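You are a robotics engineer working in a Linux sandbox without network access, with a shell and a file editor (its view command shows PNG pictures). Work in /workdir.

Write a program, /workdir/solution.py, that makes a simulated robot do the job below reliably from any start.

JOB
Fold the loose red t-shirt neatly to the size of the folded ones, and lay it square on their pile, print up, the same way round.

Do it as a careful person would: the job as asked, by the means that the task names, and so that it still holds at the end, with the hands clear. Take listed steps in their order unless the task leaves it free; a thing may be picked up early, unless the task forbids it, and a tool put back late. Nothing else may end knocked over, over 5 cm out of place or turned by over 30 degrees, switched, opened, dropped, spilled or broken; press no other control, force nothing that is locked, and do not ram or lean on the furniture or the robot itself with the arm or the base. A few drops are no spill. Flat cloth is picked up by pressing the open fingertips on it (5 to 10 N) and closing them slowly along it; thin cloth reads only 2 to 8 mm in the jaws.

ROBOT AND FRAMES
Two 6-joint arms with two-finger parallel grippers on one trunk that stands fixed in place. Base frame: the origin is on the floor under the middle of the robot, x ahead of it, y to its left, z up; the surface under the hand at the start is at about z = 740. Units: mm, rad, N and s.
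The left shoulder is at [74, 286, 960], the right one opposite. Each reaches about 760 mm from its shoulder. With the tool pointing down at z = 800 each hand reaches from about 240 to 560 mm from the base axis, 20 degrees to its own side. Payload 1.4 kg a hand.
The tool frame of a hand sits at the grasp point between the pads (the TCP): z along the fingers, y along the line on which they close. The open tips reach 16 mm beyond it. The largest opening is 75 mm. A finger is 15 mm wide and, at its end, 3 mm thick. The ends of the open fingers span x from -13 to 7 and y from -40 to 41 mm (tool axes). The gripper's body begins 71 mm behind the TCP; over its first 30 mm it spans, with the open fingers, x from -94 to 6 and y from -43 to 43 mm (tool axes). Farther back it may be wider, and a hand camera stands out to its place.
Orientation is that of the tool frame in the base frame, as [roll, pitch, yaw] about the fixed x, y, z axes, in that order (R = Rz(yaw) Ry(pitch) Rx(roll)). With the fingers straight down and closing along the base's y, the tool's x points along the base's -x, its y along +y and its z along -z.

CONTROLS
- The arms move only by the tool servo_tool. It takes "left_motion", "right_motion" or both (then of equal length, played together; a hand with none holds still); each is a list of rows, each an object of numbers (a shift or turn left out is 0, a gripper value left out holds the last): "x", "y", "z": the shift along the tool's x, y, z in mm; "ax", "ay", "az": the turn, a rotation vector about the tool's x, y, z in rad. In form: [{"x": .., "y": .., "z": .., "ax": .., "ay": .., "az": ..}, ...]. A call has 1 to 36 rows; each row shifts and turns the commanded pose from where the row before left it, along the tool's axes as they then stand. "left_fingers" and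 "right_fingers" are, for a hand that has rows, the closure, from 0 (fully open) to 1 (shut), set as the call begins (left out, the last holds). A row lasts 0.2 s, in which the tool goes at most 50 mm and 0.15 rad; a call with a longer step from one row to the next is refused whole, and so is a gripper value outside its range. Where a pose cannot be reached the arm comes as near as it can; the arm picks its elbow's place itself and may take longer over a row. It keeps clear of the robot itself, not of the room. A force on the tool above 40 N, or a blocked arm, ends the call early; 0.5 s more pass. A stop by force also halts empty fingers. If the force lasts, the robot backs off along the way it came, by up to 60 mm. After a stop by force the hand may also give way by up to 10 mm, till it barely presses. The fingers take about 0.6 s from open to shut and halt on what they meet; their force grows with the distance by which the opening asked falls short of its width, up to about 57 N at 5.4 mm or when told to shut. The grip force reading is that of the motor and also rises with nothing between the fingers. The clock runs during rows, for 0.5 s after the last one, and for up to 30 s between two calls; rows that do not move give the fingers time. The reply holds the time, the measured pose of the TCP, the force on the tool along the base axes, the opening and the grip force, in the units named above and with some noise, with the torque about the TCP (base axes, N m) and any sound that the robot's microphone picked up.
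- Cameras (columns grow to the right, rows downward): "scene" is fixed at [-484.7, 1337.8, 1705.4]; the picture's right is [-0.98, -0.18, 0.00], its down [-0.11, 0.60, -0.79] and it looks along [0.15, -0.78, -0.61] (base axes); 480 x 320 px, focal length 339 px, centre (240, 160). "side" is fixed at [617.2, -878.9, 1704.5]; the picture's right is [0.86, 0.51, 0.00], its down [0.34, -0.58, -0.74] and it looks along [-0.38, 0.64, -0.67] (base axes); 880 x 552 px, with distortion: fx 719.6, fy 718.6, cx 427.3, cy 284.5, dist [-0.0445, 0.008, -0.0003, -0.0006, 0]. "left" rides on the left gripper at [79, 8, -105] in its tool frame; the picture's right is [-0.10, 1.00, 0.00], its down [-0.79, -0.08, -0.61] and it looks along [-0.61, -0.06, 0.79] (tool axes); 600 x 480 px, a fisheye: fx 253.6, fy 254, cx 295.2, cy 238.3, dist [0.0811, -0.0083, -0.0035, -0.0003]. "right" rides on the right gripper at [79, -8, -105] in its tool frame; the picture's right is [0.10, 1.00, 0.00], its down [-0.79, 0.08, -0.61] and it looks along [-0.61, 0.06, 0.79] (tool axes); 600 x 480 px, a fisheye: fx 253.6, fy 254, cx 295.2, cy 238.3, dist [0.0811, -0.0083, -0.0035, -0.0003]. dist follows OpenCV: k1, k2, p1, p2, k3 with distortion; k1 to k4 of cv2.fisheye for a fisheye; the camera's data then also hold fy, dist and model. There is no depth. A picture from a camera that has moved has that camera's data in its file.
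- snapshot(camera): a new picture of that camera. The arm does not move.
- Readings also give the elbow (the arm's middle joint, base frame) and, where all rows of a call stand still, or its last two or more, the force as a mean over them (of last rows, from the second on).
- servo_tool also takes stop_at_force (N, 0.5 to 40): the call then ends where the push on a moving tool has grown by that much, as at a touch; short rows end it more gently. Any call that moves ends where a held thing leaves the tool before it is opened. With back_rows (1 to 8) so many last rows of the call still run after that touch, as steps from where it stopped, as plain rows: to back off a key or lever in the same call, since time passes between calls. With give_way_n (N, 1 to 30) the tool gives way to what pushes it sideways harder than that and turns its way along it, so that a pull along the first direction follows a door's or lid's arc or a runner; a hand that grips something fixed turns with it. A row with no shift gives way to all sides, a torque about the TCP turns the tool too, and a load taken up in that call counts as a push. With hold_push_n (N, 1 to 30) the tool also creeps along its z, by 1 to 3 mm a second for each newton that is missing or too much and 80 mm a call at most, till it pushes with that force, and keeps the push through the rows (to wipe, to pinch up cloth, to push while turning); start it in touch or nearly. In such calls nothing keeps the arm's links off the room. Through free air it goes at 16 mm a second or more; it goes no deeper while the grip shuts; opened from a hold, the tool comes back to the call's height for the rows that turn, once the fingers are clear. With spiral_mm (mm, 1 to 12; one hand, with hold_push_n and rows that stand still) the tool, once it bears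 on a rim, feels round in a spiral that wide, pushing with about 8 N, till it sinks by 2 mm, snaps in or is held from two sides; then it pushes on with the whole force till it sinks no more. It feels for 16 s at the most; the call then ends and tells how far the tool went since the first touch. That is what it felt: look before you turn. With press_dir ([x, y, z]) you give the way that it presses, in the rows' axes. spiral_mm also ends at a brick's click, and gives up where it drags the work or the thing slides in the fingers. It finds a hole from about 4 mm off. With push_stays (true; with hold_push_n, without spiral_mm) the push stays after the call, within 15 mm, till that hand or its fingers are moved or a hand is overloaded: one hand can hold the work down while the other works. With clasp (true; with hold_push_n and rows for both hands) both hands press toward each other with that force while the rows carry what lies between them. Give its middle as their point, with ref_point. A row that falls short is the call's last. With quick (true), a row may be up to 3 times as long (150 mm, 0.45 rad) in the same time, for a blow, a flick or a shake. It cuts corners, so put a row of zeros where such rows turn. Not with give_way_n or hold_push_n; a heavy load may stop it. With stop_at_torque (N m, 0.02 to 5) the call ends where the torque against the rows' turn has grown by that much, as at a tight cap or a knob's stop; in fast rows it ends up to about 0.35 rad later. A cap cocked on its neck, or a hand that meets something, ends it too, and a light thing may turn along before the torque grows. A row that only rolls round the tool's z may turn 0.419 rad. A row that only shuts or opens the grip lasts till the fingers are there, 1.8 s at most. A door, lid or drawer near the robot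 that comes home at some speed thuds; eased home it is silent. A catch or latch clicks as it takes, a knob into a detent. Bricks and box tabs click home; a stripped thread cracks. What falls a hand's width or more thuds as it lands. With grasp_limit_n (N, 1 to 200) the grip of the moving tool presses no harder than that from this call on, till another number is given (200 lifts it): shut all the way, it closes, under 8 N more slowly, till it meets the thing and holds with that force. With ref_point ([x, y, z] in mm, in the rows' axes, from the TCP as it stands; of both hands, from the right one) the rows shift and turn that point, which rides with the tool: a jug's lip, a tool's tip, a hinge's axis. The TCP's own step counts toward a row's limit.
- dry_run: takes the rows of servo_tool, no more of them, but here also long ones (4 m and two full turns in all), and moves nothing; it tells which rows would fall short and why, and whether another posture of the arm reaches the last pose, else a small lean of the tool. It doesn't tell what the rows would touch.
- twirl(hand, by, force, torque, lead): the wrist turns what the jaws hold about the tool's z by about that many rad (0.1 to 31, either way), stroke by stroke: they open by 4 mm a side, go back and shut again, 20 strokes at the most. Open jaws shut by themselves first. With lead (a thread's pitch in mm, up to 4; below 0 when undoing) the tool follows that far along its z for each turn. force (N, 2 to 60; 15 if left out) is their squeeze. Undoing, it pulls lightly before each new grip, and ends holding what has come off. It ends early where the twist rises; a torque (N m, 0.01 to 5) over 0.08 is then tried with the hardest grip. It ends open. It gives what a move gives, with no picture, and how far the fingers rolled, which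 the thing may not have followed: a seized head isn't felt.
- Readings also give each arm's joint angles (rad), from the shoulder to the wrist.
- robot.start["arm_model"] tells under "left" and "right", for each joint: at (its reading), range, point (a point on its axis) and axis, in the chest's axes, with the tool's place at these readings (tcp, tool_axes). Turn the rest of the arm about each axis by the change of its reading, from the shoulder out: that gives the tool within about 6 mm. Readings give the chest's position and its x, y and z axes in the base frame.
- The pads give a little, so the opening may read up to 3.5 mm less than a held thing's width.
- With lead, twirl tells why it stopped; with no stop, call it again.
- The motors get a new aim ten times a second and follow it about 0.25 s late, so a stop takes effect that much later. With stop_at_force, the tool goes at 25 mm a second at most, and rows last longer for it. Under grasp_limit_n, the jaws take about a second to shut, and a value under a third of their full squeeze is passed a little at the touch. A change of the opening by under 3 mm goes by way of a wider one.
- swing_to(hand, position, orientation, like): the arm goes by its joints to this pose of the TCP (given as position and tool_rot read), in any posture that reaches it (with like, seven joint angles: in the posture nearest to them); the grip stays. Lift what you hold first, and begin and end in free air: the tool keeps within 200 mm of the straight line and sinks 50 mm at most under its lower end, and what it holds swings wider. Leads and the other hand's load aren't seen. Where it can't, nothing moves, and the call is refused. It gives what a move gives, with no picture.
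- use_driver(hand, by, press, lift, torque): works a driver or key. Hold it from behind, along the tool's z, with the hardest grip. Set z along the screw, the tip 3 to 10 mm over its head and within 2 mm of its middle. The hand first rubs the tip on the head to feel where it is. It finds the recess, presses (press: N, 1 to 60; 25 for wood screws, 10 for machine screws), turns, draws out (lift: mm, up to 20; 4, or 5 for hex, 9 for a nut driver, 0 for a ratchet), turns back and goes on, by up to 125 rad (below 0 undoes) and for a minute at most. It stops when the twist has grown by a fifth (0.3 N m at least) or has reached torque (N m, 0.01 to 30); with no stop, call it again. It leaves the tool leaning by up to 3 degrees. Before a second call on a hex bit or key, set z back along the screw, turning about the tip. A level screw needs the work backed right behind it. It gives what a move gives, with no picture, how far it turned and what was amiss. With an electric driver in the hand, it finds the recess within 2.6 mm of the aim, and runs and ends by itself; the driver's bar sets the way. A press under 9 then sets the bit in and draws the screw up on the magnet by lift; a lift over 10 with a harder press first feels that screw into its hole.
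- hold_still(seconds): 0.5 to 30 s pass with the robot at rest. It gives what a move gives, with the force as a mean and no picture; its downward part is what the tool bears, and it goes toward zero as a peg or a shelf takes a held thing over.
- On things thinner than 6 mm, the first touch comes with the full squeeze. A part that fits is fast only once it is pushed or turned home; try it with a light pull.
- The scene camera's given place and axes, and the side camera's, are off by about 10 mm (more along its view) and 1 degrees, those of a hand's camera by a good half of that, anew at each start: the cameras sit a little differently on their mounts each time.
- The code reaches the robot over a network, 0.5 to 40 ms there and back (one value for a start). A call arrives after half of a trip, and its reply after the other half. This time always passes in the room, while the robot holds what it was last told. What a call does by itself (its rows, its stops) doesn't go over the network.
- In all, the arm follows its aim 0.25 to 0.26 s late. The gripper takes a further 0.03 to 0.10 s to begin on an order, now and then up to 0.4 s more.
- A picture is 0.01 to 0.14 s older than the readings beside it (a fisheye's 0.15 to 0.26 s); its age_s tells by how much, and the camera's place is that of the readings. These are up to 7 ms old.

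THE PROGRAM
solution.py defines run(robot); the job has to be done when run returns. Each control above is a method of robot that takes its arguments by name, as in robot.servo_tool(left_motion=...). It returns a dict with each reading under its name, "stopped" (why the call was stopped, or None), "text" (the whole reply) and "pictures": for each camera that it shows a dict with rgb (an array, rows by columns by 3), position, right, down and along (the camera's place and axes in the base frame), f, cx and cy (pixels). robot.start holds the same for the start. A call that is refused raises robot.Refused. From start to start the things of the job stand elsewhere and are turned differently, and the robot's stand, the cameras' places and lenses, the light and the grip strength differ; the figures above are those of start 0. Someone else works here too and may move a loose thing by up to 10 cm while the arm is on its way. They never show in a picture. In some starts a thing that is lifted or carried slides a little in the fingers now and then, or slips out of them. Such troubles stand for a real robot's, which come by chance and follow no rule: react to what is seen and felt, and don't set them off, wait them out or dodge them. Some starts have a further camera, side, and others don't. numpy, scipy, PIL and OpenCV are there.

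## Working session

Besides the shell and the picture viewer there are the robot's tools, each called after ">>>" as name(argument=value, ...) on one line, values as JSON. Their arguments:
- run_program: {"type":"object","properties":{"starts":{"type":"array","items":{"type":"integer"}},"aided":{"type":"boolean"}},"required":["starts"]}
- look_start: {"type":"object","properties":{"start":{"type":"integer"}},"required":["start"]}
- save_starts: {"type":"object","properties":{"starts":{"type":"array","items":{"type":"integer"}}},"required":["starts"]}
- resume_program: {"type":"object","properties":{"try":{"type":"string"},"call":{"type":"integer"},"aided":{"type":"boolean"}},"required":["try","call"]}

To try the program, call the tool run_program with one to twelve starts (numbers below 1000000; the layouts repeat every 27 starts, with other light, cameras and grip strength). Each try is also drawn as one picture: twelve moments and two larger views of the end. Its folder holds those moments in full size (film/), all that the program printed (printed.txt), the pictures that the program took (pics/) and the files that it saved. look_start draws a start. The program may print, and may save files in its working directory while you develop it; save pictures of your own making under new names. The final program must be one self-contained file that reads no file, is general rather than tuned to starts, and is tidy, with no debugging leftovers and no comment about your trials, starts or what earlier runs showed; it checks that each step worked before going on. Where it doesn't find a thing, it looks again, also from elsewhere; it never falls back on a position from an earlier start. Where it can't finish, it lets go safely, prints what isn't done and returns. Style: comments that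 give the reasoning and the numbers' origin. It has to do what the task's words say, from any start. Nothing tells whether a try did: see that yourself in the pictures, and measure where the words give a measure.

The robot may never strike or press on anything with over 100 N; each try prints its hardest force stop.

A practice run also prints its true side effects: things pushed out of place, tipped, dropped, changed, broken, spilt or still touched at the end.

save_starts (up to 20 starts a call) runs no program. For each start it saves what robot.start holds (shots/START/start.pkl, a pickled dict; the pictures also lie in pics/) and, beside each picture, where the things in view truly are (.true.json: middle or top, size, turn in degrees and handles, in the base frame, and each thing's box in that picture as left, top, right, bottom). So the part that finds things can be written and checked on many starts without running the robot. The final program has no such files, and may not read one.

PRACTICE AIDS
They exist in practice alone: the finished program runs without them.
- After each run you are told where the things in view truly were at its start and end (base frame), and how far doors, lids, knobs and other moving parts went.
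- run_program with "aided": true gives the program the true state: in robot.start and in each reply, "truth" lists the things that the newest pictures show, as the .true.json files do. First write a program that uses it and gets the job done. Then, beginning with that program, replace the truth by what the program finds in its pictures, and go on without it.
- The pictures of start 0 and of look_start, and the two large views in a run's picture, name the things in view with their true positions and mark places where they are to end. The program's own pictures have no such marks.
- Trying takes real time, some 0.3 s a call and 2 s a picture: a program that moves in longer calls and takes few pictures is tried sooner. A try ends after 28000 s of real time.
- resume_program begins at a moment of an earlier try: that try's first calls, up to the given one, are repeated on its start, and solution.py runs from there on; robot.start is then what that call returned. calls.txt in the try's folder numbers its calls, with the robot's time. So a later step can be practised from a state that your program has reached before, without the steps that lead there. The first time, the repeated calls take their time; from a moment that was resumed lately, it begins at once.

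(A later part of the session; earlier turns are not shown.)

```bash
cd /workdir; ls; ls dev; wc -l dev/*.py; cat dev/p4_job.py
```

```text
dev
pics
runs
shots
solution.py
start0
view
ab.py
aid.py
ba.py
c1.py
crop.py
dbg.py
e1.py
e2.py
e3.py
e4.py
e5.py
e6.py
e7.py
fake.py
fake2.py
fit1.py
flap.py
geo.py
lay.py
ld.py
lib0.py
m1.py
mk.py
old
osheet.py
p0_base.py
p1_view.py
p2_motion.py
p3_shapes.py
p4_job.py
pile.py
pnp.pkl
pnp.py
sheet.py
show.py
sides.py
tags.py
tanch.py
tcal.py
tfit.py
tfront.py
tpat.py
tr.py
var.py
     2 dev/ab.py
   110 dev/aid.py
    25 dev/ba.py
     9 dev/c1.py
     9 dev/crop.py
    87 dev/dbg.py
    21 dev/e1.py
    48 dev/e2.py
    93 dev/e3.py
    29 dev/e4.py
    54 dev/e5.py
    59 dev/e6.py
    61 dev/e7.py
    30 dev/fake.py
    32 dev/fake2.py
    34 dev/fit1.py
     9 dev/flap.py
    46 dev/geo.py
    18 dev/lay.py
    17 dev/ld.py
    76 dev/lib0.py
   158 dev/m1.py
     7 dev/mk.py
    10 dev/osheet.py
   152 dev/p0_base.py
   278 dev/p1_view.py
   175 dev/p2_motion.py
   111 dev/p3_shapes.py
   379 dev/p4_job.py
     6 dev/pile.py
    70 dev/pnp.py
    10 dev/sheet.py
    49 dev/show.py
    12 dev/sides.py
     9 dev/tags.py
    28 dev/tanch.py
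    35 dev/tcal.py
    17 dev/tfit.py
    16 dev/tfront.py
    14 dev/tpat.py
    13 dev/tr.py
     2 dev/var.py
  2420 total


# ---------------------------------------------------------------- the job

# Places to look from, for the left hand and mirrored for the right: fingertips' x, y, z, yaw, tilt.
SURVEY = (335, 290, 1085, -42, 30)
CLOSER = (380, 220, 1040, -50, 22)
WIDER = (350, 420, 1085, -10, 25)
# High and low, near and far and turned both ways, so that each joint's error shows.
CALIBRATION = ((290, 150, 980, 0, 0), (380, 150, 880, -5, 0), (540, 150, 850, -75, 0), (300, 170, 830, -85, 0),
               (430, 170, 860, 40, 0), (400, 140, 820, -30, 0), (470, 190, 1020, -30, 20), CLOSER, SURVEY)
FOLDED = 21.0       # thickness of a folded shirt
V = {}


class Job:
    def __init__(self, robot):
        self.hands = Hands(robot)
        self.patch, self.level = None, CLOTH    # the shirt's outline as last seen, and the height it is seen at

    # ---- looking

    def look_from(self, place):
        x, y, z, yaw, tilt = place
        self.hands.travel({hand: (np.array([x, y * SIDE[hand], z]), down(yaw * SIDE[hand], tilt)) for hand in HANDS})
        return self.hands.look()

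    def patch_near(self, views, near, height):
        found = patches(views, height)
        if not found:
            raise Trouble("no shirt is to be seen")
        return max(found, key=lambda patch: patch.depth(near))

    def see(self, near):
        """Find the shirt's outline from above, looking from more places while part of it is out of view."""
        views = []
        for place in (CLOSER, SURVEY, WIDER):
            views += self.look_from(place)
            found = [patch for patch in patches(views, self.level) if patch.area > 20000]
            if found:
                self.patch = max(found, key=lambda patch: patch.depth(near))
                if self.patch.seen.mean() > 0.8:
                    return
        raise Trouble("the shirt is not wholly to be seen")

    def survey(self):
        """Calibrate arms and cameras on the shirt, and find what stands round it."""
        hands, views = self.hands, []
        for place in (SURVEY,) + CALIBRATION:
            views += self.look_from(place)
        before, after = patches(views[:2]), patches(views[-2:])
        if not before or not after or np.linalg.norm(before[0].centre - after[0].centre) > 12:
            raise Trouble("the shirt is not to be seen lying still")
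        sides = ConvexHull(before[0].points).equations
        self.misfit = calibrate(views, hands.arms, lambda p, margin: (p @ sides[:, :2].T + sides[:, 2]).max(1) < margin + 20)
        for hand in HANDS:
            hands.adopt(hand, hands.sent[hand])
        if np.median(self.misfit) > 1.5:
            raise Trouble("the pictures of the shirt do not agree")
        views = views[-4:]
        if not any(len(patch.print) > 200 for patch in patches(views)[1:]):
            views += self.look_from(WIDER)
        shirt, *others = patches(views)
        piles = [patch for patch in others if len(patch.print) > 200]
        if not piles:
            raise Trouble("the pile is not to be seen")
        # The table is free between the pile on the right and the red tape gun on the left.
        self.free = (piles[0].points[:, 1].max(),
                     min([patch.points[:, 1].min() for patch in others if shirt.centre[1] < patch.centre[1] and patch.centre[0] < 650] + [500]))
        self.front = front_edge(views)
        self.find_pile(np.array([piles[0].centre[0], self.free[0] - 110]))
        self.patch = shirt

    def look_down(self, centre):
        """Two pictures of the right hand from either side of a spot, 0.3 m over a pile."""
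        hands, views = self.hands, []
        outward = bearing(centre - hands.arms["right"].base)
        for yaw in (outward + 65, outward - 65):
            hands.travel({"right": (at(centre + 20 * heading(yaw), 255), down(yaw))}, gap=OPEN)
            views += hands.look(["right"])
        return views

    def packet_in(self, patch):
        """Frame (u toward the collar) and size of a folded shirt: its print lies toward its fold."""
        if len(patch.print) < 400:
            raise Trouble("the print is not to be seen on top")
        return rectangle(patch, bearing(patch.centre - patch.print.mean(0)))

    def find_pile(self, near):
        for _ in range(3):
            views = self.look_down(near)
            def apart(height):      # both pictures put the print in one place only at its true height
                prints = [self.patch_near([view], near, height).print for view in views]
                return np.linalg.norm(prints[0].mean(0) - prints[1].mean(0)) if min(map(len, prints)) else np.inf
            self.top = min(FOLDED * np.arange(1, 5), key=apart)
            patch = self.patch_near(views, near, self.top - 4)
            near, aside = patch.centre, np.linalg.norm(patch.centre - near)
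            if aside < 40 and patch.seen.mean() > 0.6:
                self.pile, self.size = self.packet_in(patch)
                return
        raise Trouble("the pile is not wholly to be seen")

    # ---- touching

    def approach(self, spots, gap, count):
        """Bring the hands over their spots and look again. Returns the spots, shifted with the outline near them."""
        self.hands.travel({hand: (at(xy, Hands.TRAVEL), R) for hand, (xy, R) in spots.items()}, gap)
        shifted = {}
        for view in self.hands.look(spots):
            xy, R = spots[view.hand]
            shift = drift(self.patch, self.patch_near([view], xy, self.level), xy, count)
            note("    drift", view.hand, xy, shift)
            if shift is None or np.linalg.norm(shift) > 30:
                raise Trouble("the shirt does not lie where it was seen")
            shifted[view.hand] = xy + shift, R
        return shifted

    def pinch(self, spots, gap, force=5):
        """Pinch up the cloth. Returns where each hand took it, or None if one holds nothing."""
        spots = self.approach(spots, gap, 70)
        empty = self.hands.pinch(spots, gap, force, 0.5 * (self.level - CLOTH))
        return None if empty else {hand: xy for hand, (xy, R) in spots.items()}

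    def held(self, hands):
        if not all(self.hands.holds(hand) for hand in hands):
            raise Trouble("the cloth slipped out of the fingers")

    def slide(self, start, goal, spots, pivot, yaws):
        """Press on spots (u, v) of the cloth and slide it from one frame to another."""
        def track(t):
            frame = between(start, goal, t, pivot)
            return {hand: (frame(*spot), down(yaws[hand] + wrap(goal.angle - start.angle) * t)) for hand, spot in spots.items()}
        self.approach(track(0.0), 16, 150)
        self.hands.touch(track(0.0), 16, 3, self.level - CLOTH)
        self.hands.wipe(track, 3)
        self.hands.lift_off(spots, 25)
        self.see(goal(*pivot))

    def let_go(self):
        """Lower what the hands hold till it lies, open them and draw them up."""
        hands = self.hands
        holding = [hand for hand in HANDS if hands.holds(hand)]
        if holding:
            hands.move({hand: [(np.r_[hands.aim[hand][0][:2], min(hands.aim[hand][0][2], TABLE + 70)], None)] for hand in holding}, step=25)
        hands.stay(HANDS, gap=30)
        hands.move({hand: [(np.r_[hands.aim[hand][0][:2], max(hands.aim[hand][0][2], TABLE + 130)], None)] for hand in HANDS})

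    # ---- first long fold

    def bring_near(self):
        """Turn the collar toward the right hand, so that each hand reaches one end of the shirt's right side."""
        y = np.clip(-190, self.free[0] + 75, max(self.free[1] - 500, self.free[0] + 75))
        goal = Frame(Frame((515 + max(0, self.front - 200), y), -55)(30, 100), -55)
        for _ in range(3):
            self.shirt, matched = find_shirt(self.patch)
            note("    matched", matched)
            if matched < 600 or not len(self.patch.print):
                raise Trouble("the shirt does not lie spread out with its print up")
            turned = wrap(goal.angle - self.shirt.angle)
            if abs(turned) < 9 and np.linalg.norm(self.shirt(-30, -100) - goal(-30, -100)) < 30:
                return
            self.slide(self.shirt, goal, {"left": (-320, 115), "right": (-95, -140)}, (-210, 0),
                       {"left": -25 - turned / 2, "right": 25 - turned / 2})
        raise Trouble("the shirt does not slide into reach")

    def take_shoulder(self):
        top, _ = fit_shirt(self.patch, self.shirt, lambda u, v: (u > -100) & (v < 110), (25, 18, 12, 10))
        spot = top(-33, -self.size[1] / 2 - V.get("out", 14))
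        self.grips = self.pinch({"right": (spot, self.hands.upright("right", spot, top.angle + 172))}, 30)
        if not self.grips:
            raise Trouble("the shoulder was not caught")

    def open_hem(self):
        """Wipe the folded-over corner of the hem open while the right hand holds the shirt by its shoulder."""
        hands, shoulder, R = self.hands, self.grips["right"], self.hands.aim["right"][1]
        self.shirt, _ = fit_shirt(self.patch, self.shirt, lambda u, v: u < -90, (25, 18, 12, 10))
        for wipes in range(4):
            low, patch = self.shirt, self.patch
            corner = low(HEM[0], -HEM[1])
            note("    corner", patch.depth(corner))
            if patch.depth(corner) > -45:
                return
            u, v = low.local(patch.points).T
            inside = patch.seen & (u < -200) & (u > HEM[0] + 15) & (np.abs(v) < HEM[1] - 25)
            if wipes == 3 or inside.sum() < 10:
                raise Trouble("the hem does not open")
            crease = line_through(patch.points[inside], bearing(patch.normals[inside].mean(0)))
            tip = mirrored(corner, crease)
            start, end = tip + 14 * low.v, corner + 0.23 * np.linalg.norm(corner - tip) * low.v
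            way = unit(end - start)
            start, end = start - 24 * way, end + 28 * way
            hands.move({"right": [(at(shoulder, 28), lean(R, way, 35))]})
            def track(t):
                return {"left": (start + (end - start) * t, down(bearing(-way), -3 - 17 * min(1, 2 * t)))}
            hands.touch(track(0.0), 30, 2)
            hands.wipe(track, 2, stops=(0.5, 1.0))
            hands.lift_off(["left"], 30)
            low = Frame(Frame(shoulder, low.angle)(33, 105), low.angle)
            hands.move({"left": [(at(low(-330, -40), 230), down(low.angle, 0))], "right": [(at(shoulder, 12), R)]})
            self.patch = self.patch_near(hands.look(["left"]), low(-300, -50), CLOTH)
            self.shirt, _ = fit_shirt(self.patch, low, lambda u, v: u < -230)

    def take_hem(self):
        hands = self.hands
        hem = straight_edge(self.patch, self.shirt, np.array([-1.0, 0]), (-150, -50))
        side = straight_edge(self.patch, self.shirt, np.array([0, -1.0]), (-390, -250))
        spot = crossing(hem, side) - 22 * hem.u - (V.get("hem", 140) - self.size[1] / 2) * side.u
        for _ in range(3):
            grip = self.pinch({"left": (spot, hands.upright("left", spot, bearing(self.grips["right"] - spot)))}, 30)
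            if grip:
                return self.grips.update(grip)
            hands.stay(["left"], gap=30)
        raise Trouble("the hem was not caught")

    def turn_over(self):
        hands, grips = self.hands, self.grips
        ridge = Frame((grips["left"] + grips["right"]) / 2, bearing(grips["right"] - grips["left"]))
        half = np.linalg.norm(grips["right"] - grips["left"]) / 2 + 4
        y = np.clip(0, self.free[0] + 260, max(self.free[1] - 260, self.free[0] + 260))
        near = max(225, self.front + 15)
        yaws = {hand: bearing(-hands.aim[hand][1][:2, 0]) for hand in HANDS}
        def poses(*way):
            return {hand: [(at(Frame(middle, angle)(-SIDE[hand] * half, 0), height), down(yaws[hand] + angle - ridge.angle))
                           for middle, angle, height in way] for hand in HANDS}
        hands.move(poses((ridge.origin, ridge.angle, 60)), step=30)
        self.held(HANDS)
        hands.move(poses((ridge.origin - [30, 0], ridge.angle - 10, 170), ((near + 75, y), -78, 300), ((near, y), -90, 372)), step=35)
        self.held(HANDS)
        far = near + 385
        goals = poses(((near + 30, y), -90, 342), ((near + 235, y), -90, 130), ((far - 35, y), -90, 22), ((far, y), -90, 14))
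        hands.move(goals, step=30)
        hands.settle({hand: goals[hand][-1][0] - UP * 6 for hand in HANDS}, within=4)
        hands.stay(HANDS, gap=26)
        self.shirt = Frame((far - 90, y - half - 28), -90)
        self.see(self.shirt(-210, 0))

    def first_fold(self):
        self.bring_near()
        self.take_shoulder()
        self.open_hem()
        self.take_hem()
        self.turn_over()

    # ---- second long fold

    def arc(self, hand, start, end, height, last):
        tip, R = self.hands.aim[hand]
        t = np.linspace(0, 1, 11)[1:]
        along, up = 0.5 * t + 0.25 * (1 - np.cos(np.pi * t)), np.abs(np.sin(np.pi * t))**0.8
        return [(at(start + (end - start) * a, 12 + (last - 12) * s + height * b), R) for s, a, b in zip(t, along, up)]

    def second_fold(self):
        hands, patch = self.hands, self.patch
        shirt, matched = fit_shirt(patch, self.shirt, lambda u, v: v < 80)
        self.shirt = shirt
        crease = straight_edge(patch, shirt, np.array([0, 1.0]), (-380, -50))
        collar, _ = fit_shirt(patch, shirt, lambda u, v: (u > -40) & (v < 75), (20, 12, 10))
        note("    matched", matched, "neck", -crease.local(collar.origin)[0], "skew", wrap(crease.angle - 90 - shirt.angle))
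        width = np.clip(-2 * crease.local(collar.origin)[0], self.size[1] - 6, self.size[1] + 8)
        gap, bite = 32, 20
        top, _ = fit_shirt(patch, shirt, lambda u, v: (u > -190) & (v < -150), (30, 20, 12, 10))
        low, _ = fit_shirt(patch, shirt, lambda u, v: (u < -260) & (v < 0), (30, 20, 12, 10))
        inward = {"right": unit(top.v - 0.27 * top.u), "left": low.v}
        edges = {"right": top(CUFF[0], -CUFF[1]) + 6 * inward["right"], "left": low(HEM[0] + 17, -HEM[1])}
        spots = {hand: edges[hand] + (bite - gap / 2) * inward[hand] for hand in HANDS}
        spots = self.pinch({hand: (spots[hand], hands.upright(hand, spots[hand], bearing(inward[hand]) - 90 * SIDE[hand])) for hand in HANDS}, gap)
        if not spots:
            raise Trouble("the side was not caught")
        paths = {}
        for hand in HANDS:
            line = Frame(crease(-width, 0), crease.angle)
            end = mirrored(spots[hand], line) - V.get("roll", {"left": 30, "right": 46})[hand] * line.u
            paths[hand] = self.arc(hand, spots[hand], end, 0.33 * np.linalg.norm(end - spots[hand]), 20)
        hands.follow(paths, step=28)
        hands.settle({hand: paths[hand][-1][0] for hand in HANDS}, within=4)
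        self.held(HANDS)
        hands.stay(HANDS, gap=26)
        hands.move({hand: [(hands.aim[hand][0] + np.r_[V.get("stroke", 22) * crease.u, 2], None)] for hand in HANDS}, step=12)
        self.level = 12.0
        self.see(shirt(-210, 0))
        self.strip, size = rectangle(self.patch, shirt.angle)
        note("    strip", size)

    # ---- cross fold

    def turn_strip(self):
        for _ in range(3):
            self.strip, (length, width) = rectangle(self.patch, self.strip.angle)
            goal = Frame((max(235, self.front + 20) + length / 2, max(0, self.free[0] + 260)), 180)
            if abs(wrap(self.strip.angle - 180)) < 9 and np.linalg.norm(self.strip.origin - goal.origin) < 30:
                return
            turned = wrap(goal.angle - self.strip.angle)
            self.slide(self.strip, goal, V.get("spots", {"left": (-110, -55), "right": (110, 55)}), (0, 0), {"left": -80 - turned, "right": -25 - turned})
            self.strip = goal
        raise Trouble("the shirt does not slide into reach")

    def cross_fold(self):
        self.turn_strip()
        hands, strip = self.hands, self.strip
        spots, points = {}, strip.local(self.patch.points)
        note("    strip", rectangle(self.patch, 180)[1])
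        for hand in HANDS:
            side = points[points[:, 0] > points[:, 0].max() - 80, 1] * -SIDE[hand]
            v = -SIDE[hand] * (np.percentile(side, 90) - V.get("inset", 17))
            edge = points[np.abs(points[:, 1] - v) < 4, 0].max()
            for bite in V.get("bites", (38, 43, 48)):
                gap = bite + 7
                grip = self.pinch({hand: (strip(edge - bite + gap / 2, v), lean(down(strip.angle + 90 * SIDE[hand]), -strip.u, 6))}, gap, 7)
                if grip:
                    break
                hands.stay([hand], gap=30)
            else:
                raise Trouble("a shoulder was not caught")
            spots[hand] = strip(edge - bite + gap / 2, v)
            if hand == "left":
                hands.move({hand: [(at(spots[hand], 16), down(strip.angle + 90, 42))]})
        def poses(*way):
            return {hand: [(at(spots[hand] - strip.u * d - SIDE[hand] * V.get("spread", 2) * strip.v, z), lean(down(strip.angle + 90 * SIDE[hand], 24), -strip.u, a))
                           for d, z, a in way] for hand in HANDS}
        far = 2 * self.size[0] - V.get("less", 69)
        hands.move(poses((5, 45, 5)), step=30)
        self.held(HANDS)
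        hands.move(poses((90, 105, -10), (0.58 * far, 110, -20), (far - 45, 75, -15), (far, 30, -15)), step=30)
        self.held(HANDS)
        hands.stay(HANDS, gap=26)
        hands.move(poses((far + V.get("stroke", 22), 32, -15)), step=12)
        self.level = 20.0
        self.see(strip(-110, 0))
        spy_side()
        self.packet, size = self.packet_in(self.patch)
        note("    packet", size)

    # ---- onto the pile

    def put_on_pile(self):
        hands = self.hands
        self.find_pile(self.pile.origin)
        packet, size = self.packet_in(self.patch)
        inward = unit(packet.u + packet.v)
        gap, bite = 46, 34
        spot = self.patch.farthest(-inward) + (bite - gap / 2) * inward
        grip = self.pinch({"right": (spot, lean(down(bearing(inward) - 90), inward, 16))}, gap)
        if not grip:
            raise Trouble("the packet was not caught")
        held = packet.local(spot + V.get("held", 16) * inward)
        frames = trailing(packet, self.pile, size)
        track = np.array([frame(*held) for frame in frames])
        to_go = np.r_[np.cumsum(np.linalg.norm(np.diff(track[::-1], axis=0), axis=1))[::-1], 0]
        heights = self.top + np.interp(to_go, (0, 25, 130, 260), (18, 63, 63, 24))
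        path = [(at(xy, z), lean(down(frame.angle - 45), frame.u + frame.v, 35)) for xy, z, frame in zip(track, heights, frames)]
        hands.move({"right": path[:1]}, step=20)
        for part in np.split(np.arange(1, len(path)), np.searchsorted(-to_go, (-380, -200))):
            hands.follow({"right": [path[i] for i in part]}, step=18)
            self.held(["right"])
            note("    model", frames[part[-1]].origin, frames[part[-1]].angle)
            hands.look(); spy_side()
        hands.settle({"right": path[-1][0]}, within=3)
        hands.look(["right"])
        hands.stay(["right"], gap=36)
        hands.move({"right": [(hands.aim["right"][0] + np.r_[-25 * unit(self.pile.u + self.pile.v), 30], None)]})
        self.patch = self.patch_near(self.look_down(self.pile.origin), self.pile.origin, self.top + 12)
        spy_side()
        self.packet, size = self.packet_in(self.patch)
        note("    result", self.pile.local(self.packet.origin), wrap(self.packet.angle - self.pile.angle), size, self.size)

    def attempt(self, step):
        """Do a step; where it does not work, let go, look again and begin it anew."""
        for tries_left in (2, 1, 0):
            try:
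                return step()
            except Trouble as trouble:
                note("    TROUBLE", trouble); print(step.__name__, trouble)
                if not tries_left:
                    raise
            self.let_go()
            if self.patch:
                self.see(self.patch.centre)

    STEPS = ("survey", "first_fold", "second_fold", "cross_fold", "put_on_pile")
```

```bash
cd /workdir; cat dev/p0_base.py dev/p2_motion.py
```

```text
import time

import cv2
import numpy as np
from scipy.spatial import ConvexHull, cKDTree
from scipy.spatial.transform import Rotation

HANDS = ("left", "right")
SIDE = {"left": 1.0, "right": -1.0}     # sign of each arm's y
TABLE = 740.0                           # height of the table top
TIP = np.array([-3.0, 0.0, 16.0])       # middle between the ends of the fingers, in tool axes
OPEN = 75.0                             # largest opening of the jaws
UP = np.array([0.0, 0.0, 1.0])


# ---------------------------------------------------------------- geometry

def turn(vector):
    return cv2.Rodrigues(np.asarray(vector, float))[0]


def turn_of(R):
    return Rotation.from_matrix(R).as_rotvec()


def unit(v):
    v = np.asarray(v, float)
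    return v / np.maximum(np.linalg.norm(v, axis=-1, keepdims=True), 1e-9)


def heading(degrees):
    return np.array([np.cos(np.radians(degrees)), np.sin(np.radians(degrees))])


def bearing(v):
    return float(np.degrees(np.arctan2(v[1], v[0])))


def wrap(degrees):
    return (degrees + 180.0) % 360.0 - 180.0


def at(xy, height):
    return np.array([xy[0], xy[1], TABLE + height], float)


def down(yaw=0.0, tilt=0.0):
    """Fingers down and closing across the yaw; tilt swings their ends toward the yaw."""
    return turn(UP * np.radians(yaw)) @ turn([0, -np.radians(tilt), 0]) @ np.diag([-1.0, 1.0, -1.0])


def lean(R, toward, degrees):
    """R with the fingers' ends swung toward a level direction."""
    return turn(np.cross(unit([toward[0], toward[1], 0.0]), UP) * np.radians(degrees)) @ R


def blend(a, b, t):
    """The pose a share t of the way from a to b."""
    return a[0] + (b[0] - a[0]) * t, a[1] @ turn(turn_of(a[1].T @ b[1]) * t)


class Frame:
    """Level axes: u along the angle, v to its left."""

    def __init__(self, origin, angle):
        self.origin, self.angle = np.array(origin, float), float(angle)
        self.u, self.v = heading(angle), heading(angle + 90)

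    def __call__(self, u, v):
        return self.origin + np.multiply.outer(u, self.u) + np.multiply.outer(v, self.v)

    def local(self, points):
        return (np.asarray(points)[..., :2] - self.origin) @ np.array([self.u, self.v]).T


# ---------------------------------------------------------------- the arms' geometry

class Arm:
    """One arm's kinematics, with the errors of its joint readings and of its camera's mount."""

    # Expected size of the errors: six joint zeros (rad), sag of the three pitch joints
    # (rad per N m), turn (rad) and shift (mm) of the camera on the hand, shift (mm) of the whole arm.
    SPREAD = np.r_[[0.008] * 3, [0.04] * 3, [0.002] * 3, [0.012] * 3, [4.0] * 3, [8.0] * 3]

    def __init__(self, model, chest):
        self.used = used = [i for i, axis in enumerate(model["axis"]) if np.any(axis)]
        self.q0 = np.array(model["at"])[used]
        self.axis = unit(np.array(model["axis"])[used])
        self.point = P = np.array(model["point"])[used] + chest
        self.range = np.array(model["range"])[used]
        self.tcp, self.R0 = np.array(model["tcp"]) + chest, np.array(model["tool_axes"]).T
        self.base = P[0, :2]
        wrist = P[5] + self.axis[5] * ((P[4] - P[5]) @ self.axis[5])    # where the last two axes meet
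        self.wrist = self.R0.T @ (wrist - self.tcp)
        self.links = [np.linalg.norm(P[1, :2] - self.base), np.linalg.norm(P[2] - P[1]),
                      np.linalg.norm(P[3] - P[2]), np.linalg.norm(wrist - P[3])]
        self.bend0 = self.q0[3] - self.posture(self.tcp, self.R0)[1]
        self.error = np.zeros(len(self.SPREAD))
        self.table_blue = 0.05          # how blue the table looks to this hand's camera; its pictures raise it

    def chain(self, q):
        """TCP, tool axes, and every joint's point and axis at these angles."""
        R, t, points, axes = np.eye(3), np.zeros(3), [], []
        for axis, point, angle in zip(self.axis, self.point, q - self.q0):
            points.append(R @ point + t)
            axes.append(R @ axis)
            step = turn(axis * angle)
            t, R = t + R @ (point - step @ point), R @ step
        return R @ self.tcp + t, R @ self.R0, np.array(points), np.array(axes)

    def angles(self, tcp, R, q):
        """The joint angles near q that give this pose."""
        for _ in range(12):
            p, Q, points, axes = self.chain(q)
            miss = np.r_[tcp - p, 200 * turn_of(R @ Q.T)]
            if np.abs(miss).max() < 0.5:
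                break
            J = np.vstack([np.cross(axes, p - points).T, 200 * axes.T])
            q = q + np.clip(np.linalg.solve(J.T @ J + 20 * np.eye(6), J.T @ miss), -0.5, 0.5)
        return q

    def correction(self, q, error=None):
        """Shift of the TCP and turn of the hand from where they are read to where they are."""
        error = self.error if error is None else error
        p, R, points, axes = self.chain(q)
        # Rough masses (kg) of upper arm, forearm, wrist and hand; the fitted sag takes up their scale.
        masses = ((0.7, (points[1] + points[2]) / 2), (0.8, (points[2] + points[3]) / 2), (0.4, points[4]), (0.8, points[5]))
        torque = [sum(np.cross(c - points[j], -UP) @ axes[j] * m * 0.0098 for m, c in masses[j - 1:]) for j in (1, 2, 3)]
        p2, R2 = self.chain(q + error[:6] + np.r_[0, error[6:9] * torque, 0, 0])[:2]
        return p2 - p + error[15:], R2 @ R.T

    def posture(self, tcp, R):
        """Shoulder-to-wrist span, wrist bend and hand roll that this pose asks for."""
        offset, upper, fore, last = self.links
        c = tcp + R @ self.wrist
        out = np.append(unit(c[:2] - self.base), 0.0)
        pitch = np.arctan2(R[:, 2] @ out, -R[2, 2])
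        r = np.linalg.norm(c[:2] - self.base) - offset - last * np.sin(pitch)
        h = c[2] + last * np.cos(pitch) - self.point[1, 2]
        span = np.hypot(r, h)
        rise = np.arctan2(h, r) - np.arccos(np.clip((fore**2 + span**2 - upper**2) / (2 * fore * span), -1, 1))
        hinge = out * np.cos(pitch) + UP * np.sin(pitch)
        return span, rise - pitch, np.arctan2(hinge @ R[:, 1], -hinge @ R[:, 0])

    def lean_needed(self, tip, R):
        """Least outward lean (degrees) that keeps the elbow and the wrist off their limits."""
        for degrees in range(0, 80, 2):
            Q = lean(R, tip[:2] - self.base, degrees)
            span, bend, _ = self.posture(tip - Q @ TIP, Q)
            if span < self.links[1] + self.links[2] - 12 and abs(bend + self.bend0) < self.range[3, 1] - 0.05:
                return degrees
        return 80


# ---------------------------------------------------------------- moving the hands

class Trouble(Exception):
    """A step did not work."""


class Hands:
    """Moves of both arms. A pose is (point between the fingers' ends, tool axes), as they truly stand."""

    HOVER = 14.0        # height over the cloth's support from which a hand feels its way down
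    TRAVEL = 75.0       # height of the fingertips on the way; the tape gun is 58 mm high
    SQUEEZE = 25        # N; holds the shirt's weight many times over

    def __init__(self, robot):
        self.robot, self.reading = robot, dict(robot.start)
        chest = np.array(robot.start["chest position"])
        self.arms = {hand: Arm(robot.start["arm_model"][hand], chest) for hand in HANDS}
        self.sent, self.aim = {}, {}        # the commanded pose as the robot reckons it, and in truth
        for hand in HANDS:
            self.adopt(hand, self.read(hand))

    def angles(self, hand):
        return np.array(self.reading[hand + "_joint angles"])[self.arms[hand].used]

    def read(self, hand):
        return np.array(self.reading[hand + "_position"], float), Rotation.from_euler("xyz", self.reading[hand + "_tool_rot"]).as_matrix()

    def corrected(self, hand, pose):
        shift, rotation = self.arms[hand].correction(self.angles(hand))
        return pose[0] + shift + rotation @ pose[1] @ TIP, rotation @ pose[1]

    def tip(self, hand):
        return self.corrected(hand, self.read(hand))[0]

    def holds(self, hand):
        """Shut jaws read under 1 mm when empty."""
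        return 1.0 < self.reading[hand + "_finger_gap"] < 20

    def adopt(self, hand, sent):
        self.sent[hand], self.aim[hand] = sent, self.corrected(hand, sent)

    def believe(self, hand, tip):
        """Take the command to stand at this point: pressing moves it by an amount that is not told."""
        self.adopt(hand, (self.sent[hand][0] + tip - self.aim[hand][0], self.sent[hand][1]))

    def servo(self, rows, gap, options):
        arguments = dict(options)
        for hand in rows:
            arguments[hand + "_motion"] = [dict(zip(("x", "y", "z", "ax", "ay", "az"), map(float, row))) for row in rows[hand]]
            opening = gap.get(hand) if isinstance(gap, dict) else gap
            if opening is not None:
                arguments[hand + "_fingers"] = float(1 - opening / OPEN)
        self.reading.update(self.robot.servo_tool(**arguments))
        if self.reading["stopped"] or "out of reach" in self.reading["text"]:
            for hand in rows:
                self.adopt(hand, self.read(hand))
            raise Trouble("a move was cut short: %s" % (self.reading["stopped"] or "out of reach"))

    def stay(self, hands, rows=1, gap=None, **options):
        self.servo({hand: np.zeros((rows, 6)) for hand in hands}, gap, options)

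    def commands(self, hand, path):
        """The poses to command for a path: leaned outward where reach asks for it, with the arm's errors undone."""
        arm, q, poses = self.arms[hand], self.angles(hand), [self.sent[hand]]
        index = np.arange(len(path))
        leans = (np.array([arm.lean_needed(tip, R) for tip, R in path]) - 4 * np.abs(index - index[:, None])).max(1)
        for (tip, R), degrees in zip(path, leans):
            R = lean(R, tip[:2] - arm.base, degrees)
            q = arm.angles(tip - R @ TIP, R, q)
            shift, rotation = arm.correction(q)
            poses.append((tip - R @ TIP - shift, rotation.T @ R))
        return poses

    def follow(self, paths, gap=None, step=46.0, **options):
        """Take the hands along their paths, in step with each other, at most step mm a row."""
        count = max(len(path) for path in paths.values())
        paths = {hand: self.commands(hand, path + path[-1:] * (count - len(path))) for hand, path in paths.items()}
        cost = np.max([[max(np.linalg.norm(b[0] - a[0]) / step, np.linalg.norm(turn_of(a[1].T @ b[1])) / 0.14, 1e-3)
                        for a, b in zip(path, path[1:])] for path in paths.values()], 0)
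        total = np.r_[0, np.cumsum(cost)]
        marks = np.interp(np.linspace(0, total[-1], int(np.ceil(total[-1])) + 1)[1:], total, np.arange(count + 1))
        for first in range(0, len(marks), 36):
            rows = {hand: [] for hand in paths}
            for hand, path in paths.items():
                for mark in marks[first:first + 36]:
                    i = min(int(mark), count - 1)
                    (p0, R0), (p1, R1) = self.sent[hand], blend(path[i], path[i + 1], mark - i)
                    rows[hand].append(np.r_[R0.T @ (p1 - p0), turn_of(R0.T @ R1)])
                    self.sent[hand] = p1, R1
            self.servo(rows, gap, options)
        for hand in paths:
            self.adopt(hand, self.sent[hand])

    def move(self, goals, **options):
        """Straight moves through a list of poses for each hand; axes left out stay as they are."""
        paths = {}
        for hand, poses in goals.items():
            paths[hand], last = [], self.aim[hand]
            for tip, R in poses:
                pose = np.array(tip, float), last[1] if R is None else R
                paths[hand] += [blend(last, pose, t) for t in (0.25, 0.5, 0.75, 1.0)]
                last = pose
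        self.follow(paths, **options)

    def travel(self, goals, gap=None, clear=0.0):
        """Go to poses by way of a height that clears everything on the table."""
        level = TABLE + clear + self.TRAVEL
        raised = lambda tip: np.r_[tip[:2], max(tip[2], level)]
        self.move({hand: [(raised(self.aim[hand][0]), None), (raised(tip), R), (tip, R)] for hand, (tip, R) in goals.items()}, gap=gap)

    def settle(self, goals, within=2.5):
        """Joint friction leaves a hand some millimetres off: command the rest."""
        for _ in range(3):
            misses = {hand: tip - self.tip(hand) for hand, tip in goals.items()}
            if max(np.abs(miss * [1, 1, 0.6]).max() for miss in misses.values()) < within:
                break
            self.follow({hand: [(self.aim[hand][0] + 0.85 * miss, self.aim[hand][1])] for hand, miss in misses.items()})

    def upright(self, hand, xy, yaw, height=0.0):
        """The steepest tool that reaches a spot with both fingertips level, closing as nearly across yaw as may be."""
        arm = self.arms[hand]
        outward = bearing(xy - arm.base)
        off = wrap(yaw - outward)
        if abs(off) > 110:      # the hand rolls 118 degrees either way, and the jaws are alike turned half round
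            off = wrap(off + 180)
        for share in (1.0, 0.8, 0.6, 0.4, 0.2, 0.0):
            for tilt in range(0, 42 if share < 0.5 else 26, 2):
                R = down(outward + off * share, tilt if abs(off * share) < 90 else -tilt)
                if not any(arm.lean_needed(at(xy, height + z), R) for z in (-15, 30)):
                    return R
        raise Trouble("the %s hand does not reach %s" % (hand, np.round(xy)))

    def touch(self, spots, gap, force, height=0.0):
        """Set the fingertips down on spots (hand: point, axes) and press."""
        self.travel({hand: (at(xy, height + self.HOVER + 3), R) for hand, (xy, R) in spots.items()}, gap, height)
        self.settle({hand: at(xy, height + self.HOVER) for hand, (xy, R) in spots.items()})
        self.stay(spots, 8, hold_push_n=force)

    def lift_off(self, hands, by):
        """End a press and rise; the command then lies about 10 mm under the cloth."""
        for hand in hands:
            self.believe(hand, np.r_[self.aim[hand][0][:2], self.tip(hand)[2] - 10])
        self.move({hand: [(self.aim[hand][0] + UP * (by + 10), None)] for hand in hands}, step=25)
        for hand in hands:
            self.believe(hand, self.tip(hand) + UP * 3)

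    def pinch(self, spots, gap, force=5, height=0.0):
        """Pinch up the cloth at spots. Returns the hands that hold nothing."""
        self.touch(spots, gap, force, height)
        self.stay(spots, gap=0, hold_push_n=force, grasp_limit_n=self.SQUEEZE)
        self.lift_off(spots, 12)
        return [hand for hand in spots if not self.holds(hand)]

    def wipe(self, track, force, stops=(0.2, 0.55, 1.0), step=20.0):
        """Slide pressing hands along track(t), t from 0 to 1, making up at each stop what they lag."""
        lead = {hand: self.aim[hand][0][:2] - xy for hand, (xy, R) in track(0.0).items()}
        lag = {hand: xy - self.tip(hand)[:2] for hand, (xy, R) in track(0.0).items()}
        for t0, t1 in zip((0.0,) + stops, stops):
            paths = {hand: [] for hand in lead}
            for share in np.linspace(0, 1, 6)[1:]:
                for hand, (xy, R) in track(t0 + (t1 - t0) * share).items():
                    paths[hand].append((np.r_[xy + lead[hand] + lag[hand] * min(1, 2 * share), self.aim[hand][0][2]], R))
            self.follow(paths, step=step, hold_push_n=force)
            for hand, (xy, R) in track(t1).items():
                lead[hand], lag[hand] = lead[hand] + lag[hand], xy - self.tip(hand)[:2]

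    def look(self, hands=HANDS):
        time.sleep(0.4)     # a picture is up to 0.26 s old, and the arm has to be at rest in it
        views = []
        for hand in hands:
            self.reading.update(self.robot.snapshot(camera=hand))
            views.append(View(hand, self.arms[hand], self.reading["pictures"][hand], self.reading))
        return views
```

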